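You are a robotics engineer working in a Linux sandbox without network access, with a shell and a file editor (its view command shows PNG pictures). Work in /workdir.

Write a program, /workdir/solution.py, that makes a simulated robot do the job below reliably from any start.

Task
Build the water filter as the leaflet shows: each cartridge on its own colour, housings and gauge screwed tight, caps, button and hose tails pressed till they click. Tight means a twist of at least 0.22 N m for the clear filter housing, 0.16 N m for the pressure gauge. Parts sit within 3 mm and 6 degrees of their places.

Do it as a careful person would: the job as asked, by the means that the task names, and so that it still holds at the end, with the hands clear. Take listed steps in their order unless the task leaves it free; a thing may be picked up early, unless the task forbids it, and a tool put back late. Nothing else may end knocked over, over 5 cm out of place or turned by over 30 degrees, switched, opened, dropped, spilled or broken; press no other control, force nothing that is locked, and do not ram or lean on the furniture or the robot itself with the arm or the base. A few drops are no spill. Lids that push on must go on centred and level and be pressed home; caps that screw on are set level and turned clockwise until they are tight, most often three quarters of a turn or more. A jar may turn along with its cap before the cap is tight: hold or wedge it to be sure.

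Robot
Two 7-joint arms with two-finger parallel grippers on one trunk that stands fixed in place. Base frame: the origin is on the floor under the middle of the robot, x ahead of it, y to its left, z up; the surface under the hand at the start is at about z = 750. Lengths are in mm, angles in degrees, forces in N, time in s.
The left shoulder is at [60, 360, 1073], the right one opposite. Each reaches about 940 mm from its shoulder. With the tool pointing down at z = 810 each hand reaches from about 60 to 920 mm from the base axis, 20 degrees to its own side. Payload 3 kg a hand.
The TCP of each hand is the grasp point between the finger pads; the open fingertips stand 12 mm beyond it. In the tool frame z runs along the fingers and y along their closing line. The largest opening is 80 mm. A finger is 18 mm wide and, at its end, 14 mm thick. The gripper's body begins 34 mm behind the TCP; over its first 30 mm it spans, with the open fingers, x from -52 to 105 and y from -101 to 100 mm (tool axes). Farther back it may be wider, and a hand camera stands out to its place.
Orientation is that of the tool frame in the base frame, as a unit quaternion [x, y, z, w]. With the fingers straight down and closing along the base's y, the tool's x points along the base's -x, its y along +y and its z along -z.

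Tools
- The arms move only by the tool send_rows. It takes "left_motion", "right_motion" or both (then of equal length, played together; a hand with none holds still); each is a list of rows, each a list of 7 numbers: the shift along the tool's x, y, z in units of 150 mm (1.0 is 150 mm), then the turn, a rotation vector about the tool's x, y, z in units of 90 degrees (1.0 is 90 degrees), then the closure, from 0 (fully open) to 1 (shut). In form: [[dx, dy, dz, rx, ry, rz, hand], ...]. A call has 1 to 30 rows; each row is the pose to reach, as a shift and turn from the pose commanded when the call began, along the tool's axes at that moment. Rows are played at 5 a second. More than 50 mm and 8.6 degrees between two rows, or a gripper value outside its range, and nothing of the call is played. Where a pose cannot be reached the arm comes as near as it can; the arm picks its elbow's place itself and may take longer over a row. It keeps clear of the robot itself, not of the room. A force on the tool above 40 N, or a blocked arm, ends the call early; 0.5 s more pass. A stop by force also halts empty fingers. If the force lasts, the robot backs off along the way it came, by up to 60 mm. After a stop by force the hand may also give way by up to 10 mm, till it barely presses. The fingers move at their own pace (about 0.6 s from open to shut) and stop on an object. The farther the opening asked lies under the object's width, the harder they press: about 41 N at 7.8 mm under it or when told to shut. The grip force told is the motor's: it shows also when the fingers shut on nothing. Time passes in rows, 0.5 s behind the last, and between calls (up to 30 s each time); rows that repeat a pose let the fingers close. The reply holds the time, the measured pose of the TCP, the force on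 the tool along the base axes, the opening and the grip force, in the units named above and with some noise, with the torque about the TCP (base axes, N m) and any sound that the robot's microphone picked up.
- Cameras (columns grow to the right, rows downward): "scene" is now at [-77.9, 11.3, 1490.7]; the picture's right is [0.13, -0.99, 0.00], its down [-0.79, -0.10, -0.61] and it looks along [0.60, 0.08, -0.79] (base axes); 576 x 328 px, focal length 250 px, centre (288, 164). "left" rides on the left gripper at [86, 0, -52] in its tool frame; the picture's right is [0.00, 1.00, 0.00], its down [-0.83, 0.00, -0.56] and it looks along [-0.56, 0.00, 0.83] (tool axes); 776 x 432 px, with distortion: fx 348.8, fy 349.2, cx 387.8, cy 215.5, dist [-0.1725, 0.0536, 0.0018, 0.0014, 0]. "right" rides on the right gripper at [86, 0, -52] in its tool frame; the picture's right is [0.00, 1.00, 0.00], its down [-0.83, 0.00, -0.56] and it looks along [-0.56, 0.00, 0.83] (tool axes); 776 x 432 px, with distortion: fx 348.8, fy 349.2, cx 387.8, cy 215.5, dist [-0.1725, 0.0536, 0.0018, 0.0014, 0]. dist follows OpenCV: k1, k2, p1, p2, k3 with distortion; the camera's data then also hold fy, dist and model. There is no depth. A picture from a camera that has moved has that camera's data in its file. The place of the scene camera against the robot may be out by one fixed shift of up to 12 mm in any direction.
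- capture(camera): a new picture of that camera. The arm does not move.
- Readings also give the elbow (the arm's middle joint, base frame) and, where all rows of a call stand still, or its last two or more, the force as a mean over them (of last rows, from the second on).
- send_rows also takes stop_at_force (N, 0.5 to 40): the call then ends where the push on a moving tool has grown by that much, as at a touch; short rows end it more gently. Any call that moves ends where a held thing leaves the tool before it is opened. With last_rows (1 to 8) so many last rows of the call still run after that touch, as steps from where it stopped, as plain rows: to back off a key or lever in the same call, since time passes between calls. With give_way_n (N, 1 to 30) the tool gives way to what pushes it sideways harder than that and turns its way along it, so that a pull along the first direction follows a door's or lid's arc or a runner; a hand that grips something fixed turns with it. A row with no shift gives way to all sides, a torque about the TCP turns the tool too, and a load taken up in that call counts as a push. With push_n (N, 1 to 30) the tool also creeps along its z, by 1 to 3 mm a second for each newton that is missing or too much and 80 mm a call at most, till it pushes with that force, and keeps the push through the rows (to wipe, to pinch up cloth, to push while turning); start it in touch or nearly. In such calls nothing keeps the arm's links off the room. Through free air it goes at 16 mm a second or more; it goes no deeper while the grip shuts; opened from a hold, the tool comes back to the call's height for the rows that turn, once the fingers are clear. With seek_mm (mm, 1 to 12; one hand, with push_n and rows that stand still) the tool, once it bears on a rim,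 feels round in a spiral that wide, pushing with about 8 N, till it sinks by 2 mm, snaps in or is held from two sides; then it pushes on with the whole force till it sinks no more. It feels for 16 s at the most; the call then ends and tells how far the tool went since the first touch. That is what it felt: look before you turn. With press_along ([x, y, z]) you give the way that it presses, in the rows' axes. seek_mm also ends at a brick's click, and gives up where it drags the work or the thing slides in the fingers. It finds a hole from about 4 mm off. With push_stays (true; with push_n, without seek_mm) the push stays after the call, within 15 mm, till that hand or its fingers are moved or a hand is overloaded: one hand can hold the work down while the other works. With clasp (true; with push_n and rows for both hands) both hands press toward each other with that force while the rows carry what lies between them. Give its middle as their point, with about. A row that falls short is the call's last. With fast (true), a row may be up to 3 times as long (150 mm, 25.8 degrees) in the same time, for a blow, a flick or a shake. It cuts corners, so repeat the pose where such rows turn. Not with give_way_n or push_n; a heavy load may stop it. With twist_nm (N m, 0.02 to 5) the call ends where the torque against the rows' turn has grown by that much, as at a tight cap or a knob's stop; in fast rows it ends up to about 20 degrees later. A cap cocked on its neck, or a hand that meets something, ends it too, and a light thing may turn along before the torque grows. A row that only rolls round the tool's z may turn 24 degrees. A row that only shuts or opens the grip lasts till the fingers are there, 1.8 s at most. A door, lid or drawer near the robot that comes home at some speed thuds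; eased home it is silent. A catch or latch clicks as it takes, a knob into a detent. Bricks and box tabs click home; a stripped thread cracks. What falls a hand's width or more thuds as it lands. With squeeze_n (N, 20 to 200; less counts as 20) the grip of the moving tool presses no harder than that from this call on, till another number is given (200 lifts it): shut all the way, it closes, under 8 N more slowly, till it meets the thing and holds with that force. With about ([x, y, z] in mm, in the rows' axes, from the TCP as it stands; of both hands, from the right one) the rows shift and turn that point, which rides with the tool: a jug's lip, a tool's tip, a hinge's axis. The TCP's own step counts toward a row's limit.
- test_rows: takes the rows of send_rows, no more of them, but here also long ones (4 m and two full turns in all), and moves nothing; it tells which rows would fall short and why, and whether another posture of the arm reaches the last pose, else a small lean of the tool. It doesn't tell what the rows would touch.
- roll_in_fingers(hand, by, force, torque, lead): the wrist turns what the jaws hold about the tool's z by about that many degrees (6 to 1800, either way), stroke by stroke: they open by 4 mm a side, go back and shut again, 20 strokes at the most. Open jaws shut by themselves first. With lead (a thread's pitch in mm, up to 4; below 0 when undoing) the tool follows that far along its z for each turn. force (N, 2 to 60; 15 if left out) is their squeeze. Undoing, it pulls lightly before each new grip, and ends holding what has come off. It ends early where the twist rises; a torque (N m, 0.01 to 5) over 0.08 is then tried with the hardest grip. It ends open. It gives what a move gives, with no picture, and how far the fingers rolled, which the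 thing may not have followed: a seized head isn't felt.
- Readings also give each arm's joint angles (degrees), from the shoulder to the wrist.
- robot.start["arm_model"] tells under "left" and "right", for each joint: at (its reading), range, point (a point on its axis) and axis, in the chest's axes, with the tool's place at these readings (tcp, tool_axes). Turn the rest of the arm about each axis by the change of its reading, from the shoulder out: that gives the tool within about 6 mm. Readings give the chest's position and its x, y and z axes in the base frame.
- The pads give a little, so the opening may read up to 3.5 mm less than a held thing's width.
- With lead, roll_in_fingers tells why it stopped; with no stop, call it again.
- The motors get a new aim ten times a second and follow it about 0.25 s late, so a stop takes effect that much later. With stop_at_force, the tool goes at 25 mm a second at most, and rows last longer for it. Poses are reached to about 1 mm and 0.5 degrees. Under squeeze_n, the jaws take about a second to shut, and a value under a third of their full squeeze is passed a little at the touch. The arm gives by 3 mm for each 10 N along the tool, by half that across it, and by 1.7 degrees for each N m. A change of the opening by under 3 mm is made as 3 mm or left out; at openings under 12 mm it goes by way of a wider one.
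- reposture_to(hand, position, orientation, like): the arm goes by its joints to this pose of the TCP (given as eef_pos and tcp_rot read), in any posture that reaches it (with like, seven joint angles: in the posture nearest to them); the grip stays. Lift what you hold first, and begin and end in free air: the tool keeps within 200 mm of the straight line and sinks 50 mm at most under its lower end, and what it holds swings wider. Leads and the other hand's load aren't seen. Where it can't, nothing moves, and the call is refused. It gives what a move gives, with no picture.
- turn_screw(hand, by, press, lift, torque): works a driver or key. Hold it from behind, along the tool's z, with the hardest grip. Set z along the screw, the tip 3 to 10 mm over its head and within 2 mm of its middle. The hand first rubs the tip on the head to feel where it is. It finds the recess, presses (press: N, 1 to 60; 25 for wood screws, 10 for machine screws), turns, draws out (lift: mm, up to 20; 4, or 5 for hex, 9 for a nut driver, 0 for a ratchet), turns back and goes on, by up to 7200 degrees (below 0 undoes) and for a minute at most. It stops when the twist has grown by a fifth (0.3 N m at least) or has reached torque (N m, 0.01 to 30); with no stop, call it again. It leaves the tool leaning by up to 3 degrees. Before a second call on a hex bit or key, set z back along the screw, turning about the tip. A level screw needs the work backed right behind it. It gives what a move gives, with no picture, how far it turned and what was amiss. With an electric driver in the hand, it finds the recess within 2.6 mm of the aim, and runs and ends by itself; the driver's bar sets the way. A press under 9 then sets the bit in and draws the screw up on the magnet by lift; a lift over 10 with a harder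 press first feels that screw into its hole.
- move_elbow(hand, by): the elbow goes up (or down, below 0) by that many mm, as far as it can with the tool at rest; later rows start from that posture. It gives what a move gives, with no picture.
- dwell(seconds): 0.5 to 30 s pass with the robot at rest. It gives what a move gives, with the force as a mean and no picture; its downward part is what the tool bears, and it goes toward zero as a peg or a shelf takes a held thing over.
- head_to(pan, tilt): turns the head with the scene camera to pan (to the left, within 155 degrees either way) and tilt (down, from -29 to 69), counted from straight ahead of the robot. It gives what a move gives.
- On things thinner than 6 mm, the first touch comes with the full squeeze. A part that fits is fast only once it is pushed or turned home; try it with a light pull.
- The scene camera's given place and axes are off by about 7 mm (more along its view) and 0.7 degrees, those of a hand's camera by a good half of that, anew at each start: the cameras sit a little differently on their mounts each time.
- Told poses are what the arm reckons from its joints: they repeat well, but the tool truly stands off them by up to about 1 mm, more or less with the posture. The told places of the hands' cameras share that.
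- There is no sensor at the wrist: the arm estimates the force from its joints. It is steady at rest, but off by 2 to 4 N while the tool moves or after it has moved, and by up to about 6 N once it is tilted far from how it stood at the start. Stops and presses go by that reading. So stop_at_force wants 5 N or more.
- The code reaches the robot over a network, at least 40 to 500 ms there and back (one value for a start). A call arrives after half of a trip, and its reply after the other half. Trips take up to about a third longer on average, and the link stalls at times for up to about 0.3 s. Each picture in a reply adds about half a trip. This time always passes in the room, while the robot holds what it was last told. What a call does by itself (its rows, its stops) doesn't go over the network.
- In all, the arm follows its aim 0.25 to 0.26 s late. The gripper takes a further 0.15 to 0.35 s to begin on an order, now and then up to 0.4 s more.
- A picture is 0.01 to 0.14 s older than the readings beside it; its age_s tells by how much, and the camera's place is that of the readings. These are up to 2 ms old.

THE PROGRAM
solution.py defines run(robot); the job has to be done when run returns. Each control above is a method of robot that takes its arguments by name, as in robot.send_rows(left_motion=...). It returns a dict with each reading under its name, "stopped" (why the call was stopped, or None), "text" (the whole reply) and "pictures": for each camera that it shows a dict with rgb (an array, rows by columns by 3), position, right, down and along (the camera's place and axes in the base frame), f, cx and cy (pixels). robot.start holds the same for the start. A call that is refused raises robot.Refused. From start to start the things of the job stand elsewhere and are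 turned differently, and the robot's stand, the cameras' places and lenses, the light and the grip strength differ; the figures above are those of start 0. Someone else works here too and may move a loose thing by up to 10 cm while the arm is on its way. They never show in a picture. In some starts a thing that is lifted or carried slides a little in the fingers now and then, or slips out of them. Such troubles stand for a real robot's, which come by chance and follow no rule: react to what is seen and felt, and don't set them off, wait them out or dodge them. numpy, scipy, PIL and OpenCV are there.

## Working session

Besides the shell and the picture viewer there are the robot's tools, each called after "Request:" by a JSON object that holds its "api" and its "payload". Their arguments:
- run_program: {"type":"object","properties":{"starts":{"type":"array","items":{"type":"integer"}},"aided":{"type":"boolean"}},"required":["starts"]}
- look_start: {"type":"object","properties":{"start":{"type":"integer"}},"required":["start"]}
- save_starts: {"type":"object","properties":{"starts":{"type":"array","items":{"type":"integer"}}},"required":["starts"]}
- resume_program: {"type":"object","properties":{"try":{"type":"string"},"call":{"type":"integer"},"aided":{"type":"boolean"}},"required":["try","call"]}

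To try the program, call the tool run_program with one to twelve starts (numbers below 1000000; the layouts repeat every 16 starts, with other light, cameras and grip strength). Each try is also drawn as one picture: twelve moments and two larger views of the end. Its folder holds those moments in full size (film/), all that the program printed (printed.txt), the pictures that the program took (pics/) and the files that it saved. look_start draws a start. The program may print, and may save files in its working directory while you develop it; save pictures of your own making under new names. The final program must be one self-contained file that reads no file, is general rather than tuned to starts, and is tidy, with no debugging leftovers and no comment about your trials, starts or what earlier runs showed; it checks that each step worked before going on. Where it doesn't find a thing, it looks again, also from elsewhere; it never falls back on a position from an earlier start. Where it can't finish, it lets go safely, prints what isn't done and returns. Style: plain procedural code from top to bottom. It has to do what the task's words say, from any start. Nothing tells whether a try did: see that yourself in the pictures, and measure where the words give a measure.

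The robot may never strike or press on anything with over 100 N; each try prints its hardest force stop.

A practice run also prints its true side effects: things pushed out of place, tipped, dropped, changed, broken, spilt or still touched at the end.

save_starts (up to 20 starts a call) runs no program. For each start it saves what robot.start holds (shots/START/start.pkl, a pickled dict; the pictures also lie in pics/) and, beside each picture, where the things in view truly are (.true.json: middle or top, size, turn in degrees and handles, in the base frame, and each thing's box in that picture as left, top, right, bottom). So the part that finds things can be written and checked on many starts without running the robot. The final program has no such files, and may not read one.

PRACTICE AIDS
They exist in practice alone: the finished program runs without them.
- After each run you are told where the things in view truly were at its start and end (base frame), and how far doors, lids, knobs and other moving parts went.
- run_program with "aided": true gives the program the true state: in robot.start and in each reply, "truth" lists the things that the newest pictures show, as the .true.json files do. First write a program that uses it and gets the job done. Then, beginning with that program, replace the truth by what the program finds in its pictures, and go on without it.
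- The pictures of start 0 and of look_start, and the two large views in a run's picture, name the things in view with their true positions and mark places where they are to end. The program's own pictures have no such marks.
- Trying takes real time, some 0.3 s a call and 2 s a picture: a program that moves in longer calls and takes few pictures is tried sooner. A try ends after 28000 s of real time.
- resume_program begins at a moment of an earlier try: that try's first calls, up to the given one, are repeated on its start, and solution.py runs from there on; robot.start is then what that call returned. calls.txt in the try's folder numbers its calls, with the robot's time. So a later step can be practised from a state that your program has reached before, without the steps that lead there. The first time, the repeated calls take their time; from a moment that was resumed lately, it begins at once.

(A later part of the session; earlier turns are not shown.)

```bash
cd /workdir; cat src/g_find.py src/dev.py mk.sh t11.py ld.py e1.py
```

```text
# ---------------------------------------------------------------- finding things

CELL = 3.0
LEVELS = np.array([761.0, 771.0, 783.0, 840.0, 897.0])
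# The ways a part can rest: the tilt of its axis and the number of headings to try.
RESTS = {"base": [(0, 72)], "ring": [(0, 1)], "cap": [(0, 1), (90, 6)], "button": [(0, 1), (90, 6)], "tail": [(100, 18), (0, 1)],
         "gauge": [(0, 1), (57, 12), (90, 12)], "housing": [(90, 60), (0, 1)], **{colour: [(0, 1), (90, 36)] for colour in COLOURS}}


def new_map(views, low, high):
    """A grid over the bench between two corners, to be filled with votes."""
    x, y = np.meshgrid(np.arange(low[0], high[0], CELL), np.arange(low[1], high[1], CELL), indexing="ij")
    return dict(views=views, xy=np.stack([x, y], -1), votes={})


def votes(grid, colour, level):
    """For each cell, how well the pictures agree that this colour is there at this height."""
    if (colour, level) not in grid["votes"]:
        points = np.concatenate([grid["xy"], np.full(grid["xy"].shape[:2] + (1,), level)], -1)
        sums, count = {name: np.zeros(points.shape[:2], np.float32) for name in TINTS}, np.zeros(points.shape[:2], np.float32)
        for view in grid["views"]:
            px = project(view, points)
            seen = in_picture(view, px)
            seen[seen] = sample(finger_mask(view), px[seen]) < 0.5
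            tints = tints_at(view, px[seen])
            count[seen] += 1
            for name in TINTS:
                sums[name][seen] += likeness(tints, TINTS[name])
        for name in TINTS:
            grid["votes"][name, level] = sums[name] / np.maximum(count, min(len(grid["views"]), 2.5))
    return grid["votes"][colour, level]


def finger_mask(view):
    if "fingers" not in view:
        view["fingers"] = np.zeros(view["rgb"].shape[:2], np.float32)
        for _, p, rot, low, high in screens(view, [])[1]:
            corners = np.stack(np.meshgrid(*zip(low, high)), -1).reshape(-1, 3)
            cv2.fillConvexPoly(view["fingers"], cv2.convexHull(project(view, p + corners @ rot.T).astype(np.int32)), 1)
    return view["fingers"]


def resting(kind, xy, tilt, bearing, floor=MAT_Z):
    thing = new_thing(kind, np.zeros(3), turn(UP, bearing) @ turn([0, 1, 0], tilt))
    thing["p"] += np.r_[xy - middle(thing)[:2], floor - lowest(thing)]
    return thing


def stencils(thing):
    """The thing's colours as seen from above, each with its level, as kernels: above 0 inside, below 0 round about."""
    tubes, boxes = solids([thing])
    half = int((165 if boxes else height_of(thing["kind"]) / 2 + 40) / CELL)
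    steps = np.arange(-half, half + 1) * CELL
    met, far = cast(np.array([0.1, 0.1, 2e4]), np.stack(np.meshgrid(steps, steps, MAT_Z, indexing="ij"), -1).reshape(-1, 3), tubes, boxes)
    met, top = met.reshape(len(steps), -1), 2e4 - far.reshape(len(steps), -1)
    colours = np.array([solid[0] for solid in tubes + boxes] + ["none"])[met]
    for colour in set(colours.ravel()) - {"none", "steel"}:
        inside = (colours == colour).astype(np.uint8)
        if inside.sum() < 9:
            continue
        grown = [cv2.dilate(inside, cv2.getStructuringElement(cv2.MORPH_ELLIPSE, (k, k))) for k in (3, 9)]
        band = grown[1] - grown[0]
        z = np.median(top[inside > 0]) - (22 if thing["kind"] == "housing" and thing["rot"][2, 2] < 0.5 else 7)
        yield colour, LEVELS[np.abs(LEVELS - z).argmin()], inside / inside.sum() - band / band.sum()


def guesses(grid, kind, number):
    """For the most likely spots, the poses from which to fit a part of this kind."""
    poses = [(tilt, bearing) for tilt, n in RESTS[kind] for bearing in np.arange(n) * 360 / n]
    scores = np.array([np.mean([cv2.filter2D(votes(grid, colour, level), -1, kernel, borderType=cv2.BORDER_REPLICATE)
                                for colour, level, kernel in stencils(resting(kind, np.zeros(2), *pose))] or [0 * votes(grid, "mat", LEVELS[0])], 0)
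                       for pose in poses])
    best = scores.max(0)
    for thing in S["things"]:
        if thing["state"] in ("loose", "fitted"):
            best[inside_outline(thing, grid["xy"])] = -1
    for _ in range(number):
        if best.max() < 0.1:
            return
        near = np.linalg.norm(grid["xy"] - grid["xy"].reshape(-1, 2)[best.argmax()], axis=-1)
        local, cells = scores[:, near < 10], grid["xy"][near < 10]
        starts = []
        for tilt, n in RESTS[kind]:
            own = [k for k, pose in enumerate(poses) if pose[0] == tilt]
            first = int(local[own].max(1).argmax())
            for k in {own[(first + n * i // parts) % n] for parts in ((2,) if n > 12 else (2, 3)) for i in range(parts)}:
                if local[k].max() > 0.4 * local.max():
                    starts.append(resting(kind, cells[local[k].argmax()], *poses[k]))
        yield starts
        best[near < (50 if height_of(kind) > 60 else 18)] = -1


def inside_outline(thing, xy):
    """Which of these places lie under the thing, seen from above."""
    local = (np.concatenate([xy, np.full(xy.shape[:-1] + (1,), middle(thing)[2])], -1) - middle(thing)) @ thing["rot"]
    if thing["kind"] == "base":
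        return (np.abs(local[..., 0]) < HALF_X) & (np.abs(local[..., 1]) < HALF_Y)
    radius = max(tube[2] for tube in SHAPES[thing["kind"]])
    return (np.hypot(local[..., 0], local[..., 1]) < 0.8 * radius) & (np.abs(local[..., 2]) < height_of(thing["kind"]) / 2)


def best_views(thing, views, number=4):
    """The nearest pictures that have the thing in them."""
    seen = [view for view in views if in_picture(view, project(view, middle(thing)), 12)]
    return sorted(seen, key=lambda view: np.linalg.norm(view["eye"] - middle(thing)))[:number]


def plausible(thing):
    if not TABLE_Z - 5 < lowest(thing) < MAT_Z + (16 if thing["kind"] == "ring" else 6):
        return False
    return not any(inside_outline(other, middle(thing)[:2]) and abs(middle(other)[2] - middle(thing)[2]) < 25
                   for other in S["things"] if other["state"] == "loose")


def find(grid, kind, wanted, spare=3):
    """Up to so many more things of this kind on the map, the clearest first."""
    found = []
    for starts in guesses(grid, kind, wanted + spare):
        for thing in starts:
            if kind == "ring":
                thing["p"][2] += 7
            views = best_views(thing, grid["views"])
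            spread = (10, 10, 3, 1, 1, 5) if kind == "base" else (8, 8, 5, 15, 15, 15)
            thing["score"], thing["edges"] = fit([thing], views, spread, reaches=(9, 7, 5, 3, 2)) if len(views) > 1 else (0, 0)
        found += sorted((thing for thing in starts if thing["edges"] > 20), key=lambda thing: -thing["score"])[:2]
    S["tried"] = found  #DEV
    taken = []
    for thing in sorted(found, key=lambda thing: -thing["score"]):
        if len(taken) < wanted and thing["score"] > 0.15 and plausible(thing):
            taken.append(thing)
            S["things"].append(thing)
    return taken

# ---- development helpers (not in the final file)
import time, pickle, os
DEV = dict(n=0, log=None, pics=[], t0=time.time())
def say(*a):
    if DEV["log"] is None: DEV["log"] = open("log.txt", "w")
    print(*[np.round(x, 2).tolist() if isinstance(x, np.ndarray) else round(x, 2) if isinstance(x, float) else x for x in a], file=DEV["log"], flush=True)
def trace_call(name, arguments, r):
    DEV["n"] += 1
    if name == "capture":
        h = arguments["camera"]
        DEV["pics"].append(dict(n=DEV["n"], cam=h, pic=r["pictures"][h], truth=r.get("truth"), gap=S["gap"].get(h), r={k: v for k, v in S["reading"].items() if k not in ("pictures", "text", "truth", "arm_model")}))
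        say(f"#{DEV['n']} capture {h}"); return
    extra = [l for l in r["text"].split("\n") if not l.startswith(("left_", "right_", "clock", "chest", "head", "right joints", "left joints", "stops so far", "stopped in row"))]
    hs = [h for h in HANDS if arguments.get("hand") == h or h + "_motion" in arguments]
    opt = {k: v for k, v in arguments.items() if k not in ("left_motion", "right_motion", "hand", "position", "orientation", "like")}
    s = f"#{DEV['n']} {name[:6]} t={r.get('clock')} rt={time.time()-DEV['t0']:.0f} {opt or ''}"
    for h in hs:
        if h + "_eef_pos" in r: s += f" {h[0].upper()} {r[h+'_eef_pos']} F{r[h+'_force']}{' T'+str(r[h+'_ft_torque']) if DEV.get('tq') else ''} o{r[h+'_opening']}/{r[h+'_grasp_force']} q7={r[h+'_joint angles'][6]}"
    say(s, "STOP " + r["stopped"].replace("the commanded pose", "cp").replace("the force on the tool", "F").replace(" (the readings are from after the stop)", "") if r["stopped"] else "", *extra)
def save_pics():
    pickle.dump(dict(pics=DEV["pics"], start={k: v for k, v in S["robot"].start.items() if k != "text"}), open("pics.pkl", "wb"))
#!/bin/bash
# mk.sh exp.py : solution.py = sources + dev helpers + experiment
cd /workdir; cat src/[a-y]_*.py src/dev.py > sol.py; cat sol.py $1 > solution.py; python3 -m py_compile solution.py
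from ld import *
import ld
COUNT=dict(base=1,ring=3,cap=3,orange=1,black=1,white=1,housing=3,button=1,tail=2,gauge=1)
def tilt(t): return angle_between(t['rot'][:,2],UP)
def detect(run,verbose=True):
    V,T,d=loadc(run);TT=truth_things(T)
    H=[v for v in V if v['hand'] and v['gap']>70]
    b=[t for t in TT if t['kind']=='base'][0]
    t0=time.time()
    balance(H,np.array([b['p'][0]-40,50,757.]))
    grid=new_map(H,(235,-520),(930,700)); rows=[]
    for k,n in COUNT.items():
        t1=time.time();got=find(grid,k,n)
        rest=[t['score'] for t in S['tried'] if all(np.linalg.norm(middle(t)-middle(g))>15 for g in got)]
        s=''
        for g in got:
            c=[t for t in TT if t['kind']==k]
            if c:
                t=min(c,key=lambda t:np.linalg.norm(np.array(t['t']['centre'])-middle(g)));e=middle(g)-t['t']['centre'];dt=tilt(g)-t['t']['tilt']
                bad=np.abs(e).max()>1.6 or abs(dt)>5
                s+=f" | {g['score']:.2f}"+(f" BAD {middle(g).round(0)} e{e.round(1)} t{tilt(g):.0f}/{t['t']['tilt']}" if bad else '')
                rows.append((k,*e,dt))
            else: s+=f" | {g['score']:.2f} notruth"
        if verbose and('BAD' in s or len(got)<n or verbose>1): print(run[-2:],k,f'{len(got)}/{n}',s,f'next {max(rest+[0]):.2f} {time.time()-t1:.1f}s')
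    print(run[-2:],'time',round(time.time()-t0,1))
    pickle.dump((S['things'],S['gain']),open(f'v/things_{run}.pkl','wb'))
    return V,rows
if __name__=='__main__':
    R=[]
    for n in sys.argv[2:]: R+=detect(f'006_start{n}' if '_' not in n else n,int(sys.argv[1]))[1]
    for k in COUNT:
        a=np.array([r[1:] for r in R if r[0]==k]);
        if len(a): print(k,len(a),'med',np.median(a,0),'mad',1.5*np.median(np.abs(a-np.median(a,0)),0))
import pickle,time,sys,glob
exec(''.join(open(f).read() for f in sorted(glob.glob('/workdir/src/[a-y]_*.py'))))
np.set_printoptions(precision=2,suppress=True,linewidth=170)
def say(*a): print(*[round(x,2) if isinstance(x,float) else x for x in a])
MOUNT=(np.array([86.4,0,-52.1]),np.array([[0,1,0],[-.827,0,-.5622],[-.5622,0,.827]]).T)
def load(run):
    d=pickle.load(open(glob.glob(f'/workdir/runs/{run}')[-1]+'/pics.pkl','rb'))
    st=d['start']
    S.clear()
    S.update(reading=st,aim={},gap={h:80. for h in HANDS},chest=np.array(st['chest position']),arms={h:{k:np.array(v) for k,v in st['arm_model'][h].items()} for h in HANDS},fix={},gain={},things=[],mount={h:MOUNT for h in HANDS})
    V=[];T={}
    for e in d['pics']:
        S['reading']=e['r']
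        v=make_view(e['pic'],e['cam'] if e['cam']!='scene' else None);v['n']=e['n'];v['r']=e['r'];V.append(v)
        for t in e['truth'] or []: T[(t['name'],tuple(t['centre']))]=t
    return V,list(T.values()),d
import os
def loadc(run):
    V,T,d=load(run);f='/workdir/v/fix_'+run.replace('*','')+'.pkl'
    if os.path.exists(f): S['fix'],S['pts']=pickle.load(open(f,'rb'))
    else:
        S['pts']=calibrate([v for v in V if v['hand'] and v['gap']>70][:10]);pickle.dump((S['fix'],S['pts']),open(f,'wb'))
    for v in V:
        if v['hand']: correct(v,S['fix'][v['hand']])
    return V,T,d
KN={'blue':'base','red':'ring','white':'white','black':'black','orange':'orange','brass':'tail','yellow':'button','pressure':'gauge','green':'cap','clear':'housing'}
def truth_things(T):
    out=[]
    for t in T:
        k=KN.get(t['name'].split()[0])
        if k is None or not any(w in t['name'] for w in('filter','seal','cartr','tail','button','gauge','end cap')) or 'board' in t['name']: continue
        h=66 if k=='base' else height_of(k)
        th=new_thing(k,np.array(t['centre'])-[0,0,h/2],turn(UP,t['yaw']+(90 if k=='base' else 0)-0));th['t']=t
        if k=='base': th['rot']=turn(UP,t['yaw'])
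        out.append(th)
    return out
CAM=np.array([86.4,0,-52.1]); AL=np.array([-.5622,0,.827])
def goto(h,p,R):
    q,m=postures(h,p,R)
    if m[0]<2: say('unreach',h,p,m[0]); return False
    try: go_joints(h,p,R,q[0])
    except Trouble as e: say(e); return False
    return True
def look(h,t,yaw,lean,d):
    R=tool_down(yaw,lean); p=np.array(t)-R@(CAM+AL*d)
    if goto(h,p,R): call('capture',camera=h)
def run(robot):
    begin(robot)
    T=robot.start['truth']
    b=np.array([t for t in T if 'base' in t['name']][0]['centre']); m=np.array([b[0]-40,50,757])
    for h in HANDS: goto(h,[300,520*SIDE[h],1120],DOWN)
    call('capture',camera='scene')
    for h in HANDS:
        s=SIDE[h]
        look(h,m+[0,s*380,0],0,24,390)
        look(h,m+[-20,s*230,0],80*s,12,380)
        look(h,m+[30,s*110,0],-20*s,20,360)
        look(h,m+[0,s*60,0],-60*s,0,400)
        look(h,m+[20,s*280,0],-100*s,24,370)
        grip(h,30); call('capture',camera=h); grip(h,80)
        goto(h,[300,520*s,1120],DOWN)
    save_pics()
    call('head_to',pan=150,tilt=-20)
    for h in HANDS: goto(h,[250,620*SIDE[h],1200],tool_down(90*SIDE[h],-40))
```

```bash
cd /workdir; cat v/truth.txt | cut -c1-420; cat e2h.py e3.py; ls v runs
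```

```text
-- 0 16
   black carbon cartr [601, 307, 810] -173 0 [757, 863]  [33.0, 33.0, 106.0]
   blue filter base   [564, 43, 790] 95 0 [757, 823]  [270.0, 132.0, 66.0]
   brass hose tail    [333, -34, 761] -178 83 [750, 773]  [18.0, 18.0, 36.0]
   brass hose tail    [434, -84, 766] -46 100 [752, 779]  [18.0, 18.0, 36.0]
   clear filter housi [354, 384, 784] -15 90 [752, 816]  [54.0, 54.0, 152.0]
   clear filter housi [374, 119, 784] -124 90 [746, 823]  [54.0, 54.0, 152.0]
   green end cap      [367, -102, 764] 37 0 [757, 771]  [26.0, 26.0, 14.0]
   green end cap      [493, -142, 764] -58 0 [757, 771]  [26.0, 26.0, 14.0]
   green end cap      [663, -138, 757] 153 0 [750, 764]  [26.0, 26.0, 14.0]
   orange resin cartr [418, 19, 810] 58 0 [757, 863]  [33.0, 33.0, 106.0]
   pressure gauge     [337, -332, 766] 172 57 [738, 795]  [38.0, 38.0, 29.0]
   red sealing ring   [398, -250, 772] -90 0 [769, 774]  [56.0, 56.0, 5.0]
   red sealing ring   [490, -250, 772] -90 0 [769, 774]  [56.0, 56.0, 5.0]
   red sealing ring   [582, -250, 772] -90 0 [769, 774]  [56.0, 56.0, 5.0]
   white sediment car [423, 427, 810] 132 0 [757, 863]  [33.0, 33.0, 106.0]
   yellow air vent bu [386, 319, 766] 132 0 [757, 774]  [20.0, 20.0, 17.0]
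-- 1 16
   black carbon cartr [701, 192, 810] 42 0 [757, 863]  [33.0, 33.0, 106.0]
   blue filter base   [698, 3, 789] 87 2 [754, 824]  [270.0, 132.0, 66.0]
   brass hose tail    [503, 10, 766] 149 100 [752, 779]  [18.0, 18.0, 36.0]
   brass hose tail    [580, 72, 766] 59 100 [752, 779]  [18.0, 18.0, 36.0]
   clear filter housi [469, 345, 783] -10 85 [747, 820]  [54.0, 54.0, 152.0]
   clear filter housi [583, 326, 784] 104 90 [752, 816]  [54.0, 54.0, 152.0]
   green end cap      [436, 78, 763] 64 32 [747, 778]  [26.0, 26.0, 14.0]
   green end cap      [587, -209, 764] 21 0 [757, 771]  [26.0, 26.0, 14.0]
   green end cap      [692, -191, 764] -113 0 [757, 771]  [26.0, 26.0, 14.0]
   orange resin cartr [449, 211, 810] 144 0 [757, 863]  [33.0, 33.0, 106.0]
   pressure gauge     [506, -74, 772] 164 0 [757, 786]  [38.0, 38.0, 29.0]
   red sealing ring   [486, -343, 772] -91 0 [769, 774]  [56.0, 56.0, 5.0]
   red sealing ring   [578, -345, 772] -91 0 [769, 774]  [56.0, 56.0, 5.0]
   red sealing ring   [670, -347, 772] -91 0 [769, 774]  [56.0, 56.0, 5.0]
   white sediment car [571, 193, 810] -9 0 [757, 863]  [33.0, 33.0, 106.0]
   yellow air vent bu [519, -194, 766] -16 0 [757, 774]  [20.0, 20.0, 17.0]
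-- 2 16
   black carbon cartr [653, 174, 803] 50 0 [750, 856]  
   blue filter base   [525, 12, 790] -91 0 [757, 823]  
   brass hose tail    [358, 280, 766] 53 100 [752, 779]  
   brass hose tail    [417, -134, 766] 47 100 [752, 779]  
   clear filter housi [362, 72, 784] 55 90 [752, 817]  
   clear filter housi [455, 357, 784] -17 90 [752, 817]  
   clear filter housi [580, 422, 782] 143 86 [747, 817]  
   green end cap      [336, -21, 763] 94 35 [749, 777]  
   green end cap      [443, -177, 764] 54 0 [757, 771]  
   green end cap      [660, -205, 757] -16 0 [750, 764]  
   orange resin cartr [540, 202, 810] 25 0 [757, 863]  
   pressure gauge     [414, -57, 772] -146 0 [757, 786]  
   red sealing ring   [390, -296, 772] -91 0 [769, 774]  
   red sealing ring   [482, -297, 772] -91 0 [769, 774]  
   red sealing ring   [574, -298, 772] -91 0 [769, 774]  
   white sediment car [539, 351, 810] -83 0 [757, 863]  
-- 3 16
   black carbon cartr [640, 255, 810] -176 0 [757, 863]  
   blue filter base   [528, 74, 790] -91 0 [757, 823]  
   brass hose tail    [386, 25, 766] 116 100 [752, 779]  
   brass hose tail    [433, 74, 766] 148 100 [752, 779]  
   clear filter housi [371, 317, 785] 33 90 [749, 820]  
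   clear filter housi [500, 378, 784] 82 90 [746, 822]  
   green end cap      [364, -193, 764] -124 0 [757, 771]  
   green end cap      [419, -60, 764] 6 0 [757, 771]  
   green end cap      [721, -228, 757] 158 0 [750, 764]  
   orange resin cartr [413, 143, 810] -113 0 [757, 863]  
   pressure gauge     [331, -106, 764] -96 0 [750, 779]  
   red sealing ring   [405, -297, 772] -90 0 [769, 774]  
   red sealing ring   [497, -298, 772] -90 0 [769, 774]  
   red sealing ring   [589, -298, 772] -90 0 [769, 774]  
   white sediment car [533, 250, 810] -88 0 [757, 863]  
   yellow air vent bu [366, 201, 766] 100 0 [757, 774]  
-- 4 16
   black carbon cartr [703, 412, 767] -84 90 [743, 790]  
   blue filter base   [530, 110, 790] -90 0 [757, 823]  
   brass hose tail    [405, 115, 766] 29 100 [752, 779]  
   brass hose tail    [461, -53, 766] -86 100 [752, 779]  
   clear filter housi [325, 219, 781] -127 99 [737, 825]  
   clear filter housi [327, 614, 777] -79 90 [744, 809]  
   clear filter housi [597, 467, 784] -105 90 [752, 816]  
   green end cap      [332, -16, 757] 157 0 [750, 764]  
   green end cap      [413, -55, 764] -162 0 [757, 771]  
   green end cap      [668, -181, 757] -5 0 [750, 764]  
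   orange resin cartr [407, 9, 810] -169 0 [757, 863]  
   pressure gauge     [351, 78, 772] -135 0 [757, 786]  
   red sealing ring   [398, -200, 772] -90 0 [769, 774]  
   red sealing ring   [490, -200, 772] -90 0 [769, 774]  
   red sealing ring   [582, -200, 772] -90 0 [769, 774]  
   white sediment car [497, 548, 766] -5 90 [746, 786]  
-- 5 16
   black carbon cartr [565, 258, 810] -7 0 [757, 863]  
   blue filter base   [481, 51, 790] -78 0 [757, 823]  
   brass hose tail    [330, 189, 766] -82 100 [752, 779]  
   brass hose tail    [333, 117, 766] -98 100 [752, 779]  
   clear filter housi [322, 340, 784] 12 90 [752, 817]  
   clear filter housi [431, 403, 783] 40 97 [742, 824]  
   green end cap      [329, -134, 764] -172 0 [757, 771]  
   green end cap      [467, -149, 764] 166 0 [757, 771]  
   green end cap      [597, -200, 762] 164 26 [749, 775]  
   orange resin cartr [398, 268, 810] -13 0 [757, 863]  
   pressure gauge     [380, -151, 772] 86 0 [757, 786]  
   red sealing ring   [353, -289, 772] -90 0 [769, 774]  
   red sealing ring   [445, -290, 772] -90 0 [769, 774]  
   red sealing ring   [537, -290, 772] -90 0 [769, 774]  
   white sediment car [450, 255, 810] 104 0 [757, 863]  
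   yellow air vent bu [330, -6, 766] 113 0 [757, 774]  
-- 6 16
   black carbon cartr [803, 290, 803] -12 0 [750, 856]  
   blue filter base   [680, 60, 790] -90 0 [757, 823]  
   brass hose tail    [512, 204, 766] -18 100 [752, 779]  
   brass hose tail    [605, -140, 766] -17 100 [752, 779]  
   clear filter housi [536, 134, 785] -55 90 [755, 814]  
   clear filter housi [641, 265, 833] -173 0 [757, 909]  
   green end cap      [552, -8, 764] -151 0 [757, 771]  
   green end cap      [572, -85, 764] 38 0 [757, 771]  
   green end cap      [716, -118, 764] -79 0 [757, 771]  
   orange resin cartr [558, 305, 810] -145 0 [757, 863]  
   pressure gauge     [532, 52, 772] 72 0 [757, 786]  
   red sealing ring   [548, -250, 772] -90 0 [769, 774]  
   red sealing ring   [640, -250, 772] -90 0 [769, 774]  
   red sealing ring   [732, -250, 772] -90 0 [769, 774]  
   white sediment car [565, 217, 810] 163 0 [757, 863]  
   yellow air vent bu [485, -118, 762] 35 29 [748, 776]  
-- 7 16
   black carbon cartr [613, 224, 810] -163 0 [757, 863]  
   blue filter base   [530, 10, 790] -90 0 [757, 823]  
   brass hose tail    [360, 256, 766] -177 101 [753, 778]  
   brass hose tail    [418, 214, 766] -45 100 [752, 779]  
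   clear filter housi [396, 393, 783] 36 96 [742, 824]  
   clear filter housi [411, 79, 785] -152 90 [755, 814]  
   green end cap      [372, -96, 764] -49 0 [757, 771]  
   green end cap      [508, -154, 764] 71 0 [757, 771]  
   green end cap      [663, -236, 757] 101 0 [750, 764]  
   orange resin cartr [503, 294, 810] -145 0 [757, 863]  
   pressure gauge     [415, -9, 772] 50 0 [757, 786]  
   red sealing ring   [398, -300, 772] -90 0 [769, 774]  
   red sealing ring   [490, -300, 772] -90 0 [769, 774]  
   red sealing ring   [582, -300, 772] -90 0 [769, 774]  
   white sediment car [541, 197, 810] 154 0 [757, 863]  
   yellow air vent bu [326, 83, 760] -84 90 [748, 772]  
-- 8 16
   black carbon cartr [560, 219, 810] 169 0 [757, 863]  
   blue filter base   [525, 36, 790] -104 0 [757, 823]  
   brass hose tail    [335, 345, 761] -164 83 [749, 773]  
   clear filter housi [331, 195, 782] -126 99 [739, 826]  
   clear filter housi [499, 345, 785] -32 90 [746, 823]  
   clear filter housi [677, 390, 777] 93 90 [750, 804]  
   filter parts board [490, 60, 761] -90 0 [750, 772]  
   green end cap      [330, -27, 757] 73 0 [750, 764]  
   green end cap      [340, -152, 763] 33 33 [747, 778]  
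   green end cap      [664, -227, 757] -105 0 [750, 764]  
   orange resin cartr [401, 355, 810] 54 0 [757, 863]  
   pressure gauge     [499, 254, 772] 143 0 [757, 786]  
   red sealing ring   [398, -250, 772] -90 0 [769, 774]  
   red sealing ring   [490, -250, 772] -90 0 [769, 774]  
   red sealing ring   [582, -250, 772] -90 0 [769, 774]  
   white sediment car [370, 106, 810] -156 0 [757, 863]  
-- 9 16
   black carbon cartr [616, 292, 810] 164 0 [757, 863]  
   blue filter base   [530, 110, 790] -90 0 [757, 823]  
   brass hose tail    [377, 252, 766] -57 100 [752, 779]  
   brass hose tail    [388, -40, 766] -135 100 [752, 779]  
   clear filter housi [401, 400, 785] 79 90 [753, 816]  
   clear filter housi [495, 288, 833] 86 0 [757, 909]  
   green end cap      [335, -53, 761] -160 22 [748, 774]  
   green end cap      [432, -62, 764] -78 0 [757, 771]  
   green end cap      [609, -89, 764] 135 0 [757, 771]  
   orange resin cartr [422, 277, 810] -17 0 [757, 863]  
   pressure gauge     [377, 111, 772] -34 0 [757, 786]  
   red sealing ring   [398, -200, 772] -90 0 [769, 774]  
   red sealing ring   [490, -200, 772] -90 0 [769, 774]  
   red sealing ring   [582, -200, 772] -90 0 [769, 774]  
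   white sediment car [398, 203, 810] -95 0 [757, 863]  
   yellow air vent bu [352, 175, 766] -31 0 [757, 774]  
-- 10 16
   black carbon cartr [730, 309, 810] 72 0 [757, 863]  
   blue filter base   [656, 37, 790] -92 0 [757, 823]  
   brass hose tail    [432, -214, 762] 179 113 [746, 778]  
   brass hose tail    [504, 147, 766] -58 100 [752, 779]  
   clear filter housi [477, 357, 785] 6 90 [751, 818]  
   clear filter housi [616, 339, 785] 16 90 [750, 819]  
   green end cap      [515, 195, 764] -22 0 [757, 771]  
   green end cap      [559, -142, 764] 92 0 [757, 771]  
   green end cap      [746, -160, 761] 61 20 [748, 774]  
   orange resin cartr [457, -14, 810] 32 0 [757, 863]  
   pressure gauge     [467, -111, 772] 123 0 [757, 786]  
   red sealing ring   [498, -250, 772] -90 0 [769, 774]  
   red sealing ring   [590, -250, 772] -90 0 [769, 774]  
   red sealing ring   [682, -250, 772] -90 0 [769, 774]  
   white sediment car [528, 486, 766] 0 90 [746, 786]  
   yellow air vent bu [553, 255, 766] 176 0 [757, 774]  
-- 11 16
   black carbon cartr [611, 74, 810] 59 0 [757, 863]  
   blue filter base   [581, -100, 790] 91 0 [757, 823]  
   brass hose tail    [341, -162, 761] -138 109 [743, 778]  
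   brass hose tail    [381, -21, 766] -137 100 [752, 779]  
   clear filter housi [397, 198, 784] 26 90 [753, 816]  
   clear filter housi [495, 234, 784] -62 90 [752, 817]  
   green end cap      [336, -201, 757] 58 0 [750, 764]  
   green end cap      [497, -273, 764] -11 0 [757, 771]  
   green end cap      [637, -289, 764] 58 0 [757, 771]  
   orange resin cartr [510, 132, 810] 42 0 [757, 863]  
   pressure gauge     [411, 37, 772] -173 0 [757, 786]  
   red sealing ring   [406, -412, 772] -91 0 [769, 774]  
   red sealing ring   [498, -413, 772] -91 0 [769, 774]  
   red sealing ring   [590, -415, 772] -91 0 [769, 774]  
   white sediment car [421, -181, 810] 84 0 [757, 863]  
   yellow air vent bu [362, -111, 766] 130 0 [757, 774]  
-- 12 16
   black carbon cartr [632, 188, 810] -79 0 [757, 863]  
   blue filter base   [537, 19, 790] -89 0 [757, 823]  
   brass hose tail    [417, 154, 766] -47 100 [752, 779]  
   brass hose tail    [458, 204, 766] -68 100 [752, 779]  
   clear filter housi [367, 41, 784] -146 90 [752, 817]  
   clear filter housi [414, 356, 784] -99 90 [746, 823]  
   clear filter housi [617, 276, 784] -78 90 [746, 823]  
   green end cap      [367, -145, 764] -115 0 [757, 771]  
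   green end cap      [404, -193, 764] 146 0 [757, 771]  
   green end cap      [605, -178, 764] -165 0 [757, 771]  
   orange resin cartr [499, 206, 810] 1 0 [757, 863]  
   pressure gauge     [332, -220, 764] -3 0 [750, 779]  
   red sealing ring   [410, -294, 772] -89 0 [769, 774]  
   red sealing ring   [502, -292, 772] -89 0 [769, 774]  
   red sealing ring   [594, -290, 772] -89 0 [769, 774]  
   white sediment car [512, 256, 810] -178 0 [757, 863]  
-- 13 16
   black carbon cartr [497, 395, 767] 179 90 [744, 789]  
   blue filter base   [499, -47, 790] -73 0 [757, 823]  
   brass hose tail    [293, 214, 764] -174 120 [744, 783]  
   brass hose tail    [333, 22, 766] 57 100 [752, 779]  
   clear filter housi [310, 286, 784] 55 90 [752, 817]  
   clear filter housi [347, 104, 784] 101 90 [752, 817]  
   green end cap      [280, -38, 757] -143 0 [750, 764]  
   green end cap      [487, -228, 764] 119 0 [757, 771]  
   green end cap      [610, -251, 757] 158 0 [750, 764]  
   orange resin cartr [314, -109, 810] 37 0 [757, 863]  
   pressure gauge     [412, -229, 772] -7 0 [757, 786]  
   red sealing ring   [348, -350, 772] -90 0 [769, 774]  
   red sealing ring   [440, -350, 772] -90 0 [769, 774]  
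   red sealing ring   [532, -350, 772] -90 0 [769, 774]  
   white sediment car [398, 217, 810] 180 0 [757, 863]  
   yellow air vent bu [358, -196, 766] -120 0 [757, 774]  
-- 14 16
   black carbon cartr [607, 210, 803] 68 0 [750, 856]  
   blue filter base   [480, 60, 790] -90 0 [757, 823]  
   brass hose tail    [308, 88, 766] 29 100 [754, 778]  
   brass hose tail    [451, 473, 758] -120 100 [746, 771]  
   clear filter housi [308, 308, 785] -27 90 [757, 812]  
   clear filter housi [465, 343, 785] -28 90 [757, 812]  
   green end cap      [290, -108, 763] 105 34 [748, 778]  
   green end cap      [299, -166, 764] 44 0 [757, 771]  
   green end cap      [563, -133, 764] 128 0 [757, 771]  
   orange resin cartr [383, 268, 810] 13 0 [757, 863]  
   pressure gauge     [343, 205, 772] 28 0 [757, 786]  
   red sealing ring   [348, -250, 772] -90 0 [769, 774]  
   red sealing ring   [440, -250, 772] -90 0 [769, 774]  
   red sealing ring   [532, -250, 772] -90 0 [769, 774]  
   white sediment car [440, 272, 810] -90 0 [757, 863]  
   yellow air vent bu [374, 47, 766] 90 0 [757, 774]  
-- 15 16
   black carbon cartr [553, 160, 810] 22 0 [757, 863]  
   blue filter base   [528, -99, 790] -1 0 [757, 823]  
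   brass hose tail    [409, 88, 766] -65 100 [752, 779]  
   brass hose tail    [425, 214, 766] -18 100 [752, 779]  
   clear filter housi [356, 266, 784] -60 90 [752, 816]  
   clear filter housi [453, 275, 833] -179 0 [757, 909]  
   green end cap      [373, -222, 764] -168 0 [757, 771]  
   green end cap      [484, -244, 764] -171 0 [757, 771]  
   green end cap      [654, -385, 757] 56 0 [750, 764]  
   orange resin cartr [527, 255, 810] -168 0 [757, 863]  
   pressure gauge     [345, 191, 772] -115 0 [757, 787]  
   red sealing ring   [392, -388, 772] -90 0 [769, 774]  
   red sealing ring   [484, -388, 772] -90 0 [769, 774]  
   red sealing ring   [576, -389, 772] -90 0 [769, 774]  
   white sediment car [349, 15, 810] 104 0 [757, 863]  
   yellow air vent bu [526, -269, 766] 68 0 [757, 774]  
def goto(h,p,R):
    q,m=postures(h,p,R)
    if m[0]<2: say('unreach',h,p,m[0]); return False
    go_joints(h,np.array(p,float),R,q[0]); return True
def tr(name,near=None,cam='scene'):
    r=call('capture',camera=cam)
    L=[t for t in r['truth'] if name in t['name']]
    if near is not None: L.sort(key=lambda t:np.linalg.norm(np.array(t['centre'][:2])-near[:2]))
    say('truth',[(t['name'],t['centre'],t['yaw'],t.get('tilt')) for t in r['truth'] if name in t['name'] or 'base' in t['name']])
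    return L[0] if L else None
def pick(h,p,yaw,gap,sq=200):
    R=tool_down(yaw); p=np.array(p,float)
    q=aimed_pose(h)[0]; move(h,[q[0],q[1],930]); 
    S['gap'][h]=gap
    move(h,[p[0],p[1],930],R); move(h,p+[0,0,25]); move(h,p,step=15,settle=1)
    grip(h,0,sq); move(h,p+[0,0,15],step=10); move(h,[p[0],p[1],930+ (p[2]-770)]); call('capture',camera=h)
def over(h,p,yaw):
    q=aimed_pose(h)[0]
    move(h,[p[0],p[1],q[2]],tool_down(yaw)); move(h,p,settle=2); call('capture',camera=h)
def still(h,n=2,**o): return send(h,[aimed_pose(h)]*n,**o)
def rebegin(robot,lay,gaps):
    st=pickle.load(open(f'/workdir/shots/{lay}/start.pkl','rb'))
    S.update(robot=robot, reading=robot.start, aim={}, gap=dict(zip(HANDS,gaps)), fix={}, mount={},
             chest=np.array(st["chest position"], float),arms={hand: {k: np.array(v) for k, v in st["arm_model"][hand].items()} for hand in HANDS})
    DEV['tq']=1
def rel(h,dz,n,**o):
    p,R=aimed_pose(h); r=send(h,[(p+[0,0,dz*(i+1)/n],R) for i in range(n)],**o); S['aim'][h]=None; return r
def goto(h,p,R):
    q,m=postures(h,p,R)
    if m[0]<2: say('unreach',h,p,m[0]); return False
    go_joints(h,np.array(p,float),R,q[0]); return True
def tr(name,near=None,cam='scene'):
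    r=call('capture',camera=cam)
    L=[t for t in r['truth'] if name in t['name']]
    if near is not None: L.sort(key=lambda t:np.linalg.norm(np.array(t['centre'][:2])-near[:2]))
    say('truth',[(t['name'],t['centre'],t['yaw'],t.get('tilt')) for t in r['truth'] if name in t['name'] or 'base' in t['name']])
    return L[0] if L else None
def pick(h,p,yaw,gap,sq=200):
    R=tool_down(yaw); p=np.array(p,float)
    q=aimed_pose(h)[0]; move(h,[q[0],q[1],930]); 
    S['gap'][h]=gap
    move(h,[p[0],p[1],930],R); move(h,p+[0,0,25]); move(h,p,step=15,settle=1)
    grip(h,0,sq); move(h,p+[0,0,15],step=10); move(h,[p[0],p[1],930+ (p[2]-770)]); call('capture',camera=h)
def over(h,p,yaw):
    q=aimed_pose(h)[0]
    move(h,[p[0],p[1],q[2]],tool_down(yaw)); move(h,p,settle=2); call('capture',camera=h)
def still(h,n=2,**o): return send(h,[aimed_pose(h)]*n,**o)
def rebegin(robot,lay,gaps):
    st=pickle.load(open(f'/workdir/shots/{lay}/start.pkl','rb'))
    S.update(robot=robot, reading=robot.start, aim={}, gap=dict(zip(HANDS,gaps)), fix={}, mount={},
             chest=np.array(st["chest position"], float),arms={hand: {k: np.array(v) for k, v in st["arm_model"][hand].items()} for hand in HANDS})
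    DEV['tq']=1
def rel(h,dz,n,**o):
    p,R=aimed_pose(h); r=send(h,[(p+[0,0,dz*(i+1)/n],R) for i in range(n)],**o); S['aim'][h]=None; return r
def roll(h,deg,dz=0,**o):
    n=int(abs(deg)/23)+1; c=1-S['gap'][h]/80
    r=call('send_rows',**{h+'_motion':[[0,0,dz/150*min(1,(i+1)/2),0,0,deg*(i+1)/n/90,c] for i in range(n)]},**o); S['aim'][h]=None; return r
def yaw_of(h):
    R=tool_pose(h)[1]; return float(np.degrees(np.arctan2(-R[1,0],-R[0,0])))
def screw(h,name,span,wide,limits,push):
    limits=list(limits); tot=0
    for i in range(25):
        a=yaw_of(h); r=roll(h,span,twist_nm=limits[0],push_n=push); went=(a-yaw_of(h)+10)%360-10; tot+=went
        say('RES',limits[0],round(went),round(tot),reading(h,'eef_pos'),reading(h,'force'),reading(h,'ft_torque')[2],'STOP' if r['stopped'] else '',[l for l in r['text'].split('\n') if 'heard' in l])
        if r['stopped'] or tot>2000:
            still(h,3); say('RES still',reading(h,'ft_torque')[2]); limits.pop(0)
        grip(h,wide); say('RES open',reading(h,'ft_torque')[2]) if r['stopped'] else 0
        if r['stopped']: tr(name,cam=h)
        if not limits: break
        roll(h,-went,-0.3*push); grip(h,0)
    tr(name,cam=h)
def run(robot):
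    begin(robot); h='right'; T=robot.start['truth']; DEV['tq']=1; k=int(os.getcwd().split('start')[-1])%16
    b=[t for t in T if 'base' in t['name']][0]; Rb=turn(UP,b['yaw']); pb=np.array(b['centre'])-[0,0,33.]
    at=lambda xy,z: pb+Rb@[xy[0],xy[1],z]
    rings=[t['centre'] for t in T if 'ring' in t['name']]
    goto('left',[300,520,1120],DOWN); goto(h,[445,-200,900],DOWN)
    if k==9:
      for c,col,dz in zip(rings,COLOURS[1:],(1,3,6)):
        x,y=c[:2]; y-=24; S['gap'][h]=14
        move(h,[x,y,880],DOWN); move(h,[x,y,795]); move(h,[x,y,783.5],step=5,settle=1); grip(h,0,20); move(h,[x,y,795],step=5); move(h,[x,y,880])
        over(h,at(BOSSES[col],90)-[0,25.5,0],0)
        move(h,at(BOSSES[col],46+13.5+dz)-[0,25.5,0],step=5,settle=1,stop_at_force=6)
        grip(h,10); move(h,aimed_pose(h)[0]+[0,0,60]); tr('ring',cam=h)
      goto(h,[300,-520,1120],DOWN); h='left'; goto(h,[500,300,1050],DOWN)
      S['gap'][h]=60; move(h,[495,288,960],tool_down(0)); move(h,[495,288,908],step=20,settle=1); grip(h,0); move(h,[495,288,1000])
      over(h,at(BOSSES['black'],70+150),60)
      rel(h,-40,10,stop_at_force=6); tr('housing',cam=h)
      screw(h,'housing',150,50,(.25,.35,.5,.8,1.2),8)
    else:
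      pick(h,[380,-151,783],0,60); over(h,at(PEGS['gauge'],PEG_TOP+26+3),40)
      rel(h,-16,8,stop_at_force=6); tr('gauge',cam=h)
      screw(h,'gauge',120,50,(.2,.3,.45,.7,1.2),8)
    rel(h,60,3); tr('base',cam=h); save_pics(); call('head_to',pan=150,tilt=-20)
runs:
002_start1
003_start0
004_start16
004_start17
004_start18
005_start32
005_start33
006_start48
006_start49
006_start50
006_start51
006_start52
006_start53
006_start54
006_start55
006_start56
006_start57
006_start58
006_start59
007_start5
008_start5
009_start5
010_start5
011_start5
012_start18
012_start2
012_start34
012_start50
012_start66
012_start82
013_start25
013_start9
014_start5
014_start9

v:
a.png
b.png
cal.pkl
close0.pkl
fix_006_start48.pkl
fix_006_start49.pkl
fix_006_start50.pkl
fix_006_start51.pkl
fix_006_start52.pkl
fix_006_start53.pkl
fix_006_start54.pkl
fix_006_start55.pkl
fix_006_start56.pkl
fix_006_start57.pkl
fix_006_start58.pkl
fix_006_start59.pkl
scene0.png
scene1.png
scene2.png
scene3.png
things_006_start48.pkl
truth.txt
```

View /workdir/start0/pics/000_scene.png

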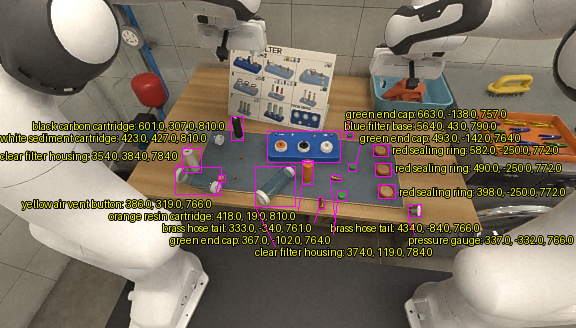

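```bash
cd /workdir; ./mk.sh e1.py; (OMP_NUM_THREADS=1 timeout 560 python3 t11.py 1 49 50 51 52 53 54 55 56 57 58 59 > v/det1.txt 2>&1 &) ; sleep 1; echo ok
```

```text
ok
```

Request:
{"api": "run_program", "payload": {"starts": [60,61,62,63], "aided": true}}

```text
start 60: the program ran to its end; ended at 52 s after 34 calls; force stops 0; side effects: none; picture: runs/015_start60/film.png
truly, at the start (base frame, mm): blue filter base middle [537.0, 19.0, 790.0], turned -89.0 degrees; red sealing ring middle [410.0, -293.0, 772.0], turned -89.0 degrees; white sediment cartridge middle [511.0, 257.0, 810.0], turned -178.0 degrees; red sealing ring middle [502.0, -292.0, 772.0], turned -89.0 degrees; black carbon cartridge middle [632.0, 189.0, 810.0], turned -79.0 degrees; red sealing ring middle [594.0, -290.0, 772.0], turned -89.0 degrees; orange resin cartridge middle [499.0, 206.0, 810.0], turned 1.0 degrees; brass hose tail middle [457.0, 205.0, 766.0], turned -68.0 degrees; brass hose tail middle [417.0, 154.0, 766.0], turned -47.0 degrees; yellow air vent button middle [325.0, 321.0, 760.0], turned -83.0 degrees; pressure gauge middle [332.0, -220.0, 764.0], turned -3.0 degrees; green end cap middle [367.0, -145.0, 764.0], turned -115.0 degrees; green end cap middle [405.0, -192.0, 764.0], turned 146.0 degrees; green end cap middle [605.0, -178.0, 764.0], turned -165.0 degrees; clear filter housing middle [414.0, 356.0, 784.0], turned -98.0 degrees; clear filter housing middle [367.0, 41.0, 784.0], turned -146.0 degrees
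truly, at the end (base frame, mm): blue filter base middle [537.0, 19.0, 790.0], turned -89.0 degrees; white sediment cartridge middle [511.0, 257.0, 810.0], turned -178.0 degrees; black carbon cartridge middle [632.0, 189.0, 810.0], turned -79.0 degrees; orange resin cartridge middle [499.0, 206.0, 810.0], turned 1.0 degrees; brass hose tail middle [457.0, 205.0, 766.0], turned -68.0 degrees; brass hose tail middle [417.0, 154.0, 766.0], turned -47.0 degrees; yellow air vent button middle [325.0, 321.0, 760.0], turned -83.0 degrees; clear filter housing middle [414.0, 356.0, 784.0], turned -98.0 degrees; clear filter housing middle [367.0, 41.0, 784.0], turned -146.0 degrees; clear filter housing middle [617.0, 276.0, 784.0], turned -78.0 degrees

start 61: the program ran to its end; ended at 67 s after 34 calls; force stops 0; side effects: none; picture: runs/015_start61/film.png
truly, at the start (base frame, mm): blue filter base middle [499.0, -47.0, 790.0], turned -73.0 degrees; red sealing ring middle [348.0, -350.0, 772.0], turned -90.0 degrees; white sediment cartridge middle [398.0, 217.0, 810.0], turned 180.0 degrees; red sealing ring middle [440.0, -350.0, 772.0], turned -90.0 degrees; black carbon cartridge middle [497.0, 395.0, 767.0], turned 179.0 degrees; red sealing ring middle [532.0, -350.0, 772.0], turned -90.0 degrees; orange resin cartridge middle [314.0, -109.0, 810.0], turned 37.0 degrees; brass hose tail middle [293.0, 214.0, 764.0], turned -174.0 degrees; brass hose tail middle [333.0, 22.0, 766.0], turned 57.0 degrees; yellow air vent button middle [358.0, -196.0, 766.0], turned -120.0 degrees; pressure gauge middle [412.0, -229.0, 772.0], turned -7.0 degrees; green end cap middle [487.0, -228.0, 764.0], turned 119.0 degrees; green end cap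 middle [280.0, -38.0, 757.0], turned -143.0 degrees; green end cap middle [610.0, -250.0, 757.0], turned 158.0 degrees; clear filter housing middle [310.0, 286.0, 784.0], turned 55.0 degrees; clear filter housing middle [347.0, 104.0, 784.0], turned 102.0 degrees
truly, at the end (base frame, mm): blue filter base middle [499.0, -47.0, 790.0], turned -73.0 degrees; white sediment cartridge middle [398.0, 217.0, 810.0], turned 180.0 degrees; black carbon cartridge middle [497.0, 395.0, 767.0], turned 179.0 degrees; brass hose tail middle [293.0, 214.0, 764.0], turned -174.0 degrees; brass hose tail middle [333.0, 22.0, 766.0], turned 57.0 degrees; clear filter housing middle [310.0, 286.0, 784.0], turned 55.0 degrees; clear filter housing middle [347.0, 104.0, 784.0], turned 102.0 degrees; clear filter housing middle [519.0, 206.0, 785.0], turned -54.0 degrees

start 62: the program ran to its end; ended at 62 s after 34 calls; force stops 0; side effects: none; picture: runs/015_start62/film.png
truly, at the start (base frame, mm): blue filter base middle [480.0, 60.0, 790.0], turned -90.0 degrees; red sealing ring middle [348.0, -250.0, 772.0], turned -90.0 degrees; white sediment cartridge middle [440.0, 272.0, 810.0], turned -90.0 degrees; red sealing ring middle [440.0, -250.0, 772.0], turned -90.0 degrees; black carbon cartridge middle [607.0, 210.0, 803.0], turned 68.0 degrees; red sealing ring middle [532.0, -250.0, 772.0], turned -90.0 degrees; orange resin cartridge middle [383.0, 268.0, 810.0], turned 13.0 degrees; brass hose tail middle [451.0, 473.0, 758.0], turned -120.0 degrees; brass hose tail middle [308.0, 88.0, 766.0], turned 29.0 degrees; yellow air vent button middle [374.0, 47.0, 766.0], turned 90.0 degrees; pressure gauge middle [343.0, 205.0, 772.0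], turned 28.0 degrees; green end cap middle [290.0, -108.0, 763.0], turned 105.0 degrees; green end cap middle [299.0, -166.0, 764.0], turned 44.0 degrees; green end cap middle [563.0, -133.0, 764.0], turned 128.0 degrees; clear filter housing middle [308.0, 308.0, 785.0], turned -27.0 degrees; clear filter housing middle [465.0, 343.0, 785.0], turned -28.0 degrees
truly, at the end (base frame, mm): blue filter base middle [480.0, 60.0, 790.0], turned -90.0 degrees; white sediment cartridge middle [440.0, 272.0, 810.0], turned -90.0 degrees; black carbon cartridge middle [607.0, 210.0, 803.0], turned 68.0 degrees; orange resin cartridge middle [383.0, 268.0, 810.0], turned 13.0 degrees; brass hose tail middle [451.0, 473.0, 758.0], turned -120.0 degrees; brass hose tail middle [308.0, 88.0, 766.0], turned 29.0 degrees; yellow air vent button middle [374.0, 47.0, 766.0], turned 90.0 degrees; clear filter housing middle [308.0, 308.0, 785.0], turned -27.0 degrees; clear filter housing middle [465.0, 343.0, 785.0], turned -28.0 degrees; clear filter housing middle [623.0, 379.0, 777.0], turned 112.0 degrees

start 63: the program ran to its end; ended at 52 s after 34 calls; force stops 0; side effects: none; picture: runs/015_start63/film.png
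truly, at the start (base frame, mm): blue filter base middle [528.0, -99.0, 790.0], turned -1.0 degrees; red sealing ring middle [392.0, -388.0, 772.0], turned -90.0 degrees; white sediment cartridge middle [349.0, 15.0, 810.0], turned 104.0 degrees; red sealing ring middle [484.0, -388.0, 772.0], turned -90.0 degrees; black carbon cartridge middle [553.0, 160.0, 810.0], turned 22.0 degrees; red sealing ring middle [576.0, -389.0, 772.0], turned -90.0 degrees; orange resin cartridge middle [527.0, 255.0, 810.0], turned -168.0 degrees; yellow air vent button middle [526.0, -269.0, 766.0], turned 68.0 degrees; pressure gauge middle [345.0, 191.0, 772.0], turned -115.0 degrees; green end cap middle [373.0, -222.0, 764.0], turned -168.0 degrees; green end cap middle [484.0, -244.0, 764.0], turned -171.0 degrees; green end cap middle [654.0, -385.0, 757.0], turned 56.0 degrees; clear filter housing middle [356.0, 266.0, 784.0], turned -60.0 degrees; clear filter housing middle [453.0, 275.0, 833.0], turned -179.0 degrees; clear filter housing middle [564.0, 319.0, 777.0], turned 175.0 degrees; water filter leaflet middle [824.0, 3.0, 883.0], turned -79.0 degrees
truly, at the end (base frame, mm): white sediment cartridge middle [349.0, 15.0, 810.0], turned 104.0 degrees; black carbon cartridge middle [553.0, 160.0, 810.0], turned 22.0 degrees; orange resin cartridge middle [527.0, 255.0, 810.0], turned -168.0 degrees; brass hose tail middle [409.0, 88.0, 766.0], turned -65.0 degrees; pressure gauge middle [345.0, 191.0, 772.0], turned -115.0 degrees; clear filter housing middle [356.0, 266.0, 784.0], turned -60.0 degrees; clear filter housing middle [453.0, 275.0, 833.0], turned -179.0 degrees; clear filter housing middle [564.0, 319.0, 777.0], turned 175.0 degrees
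```

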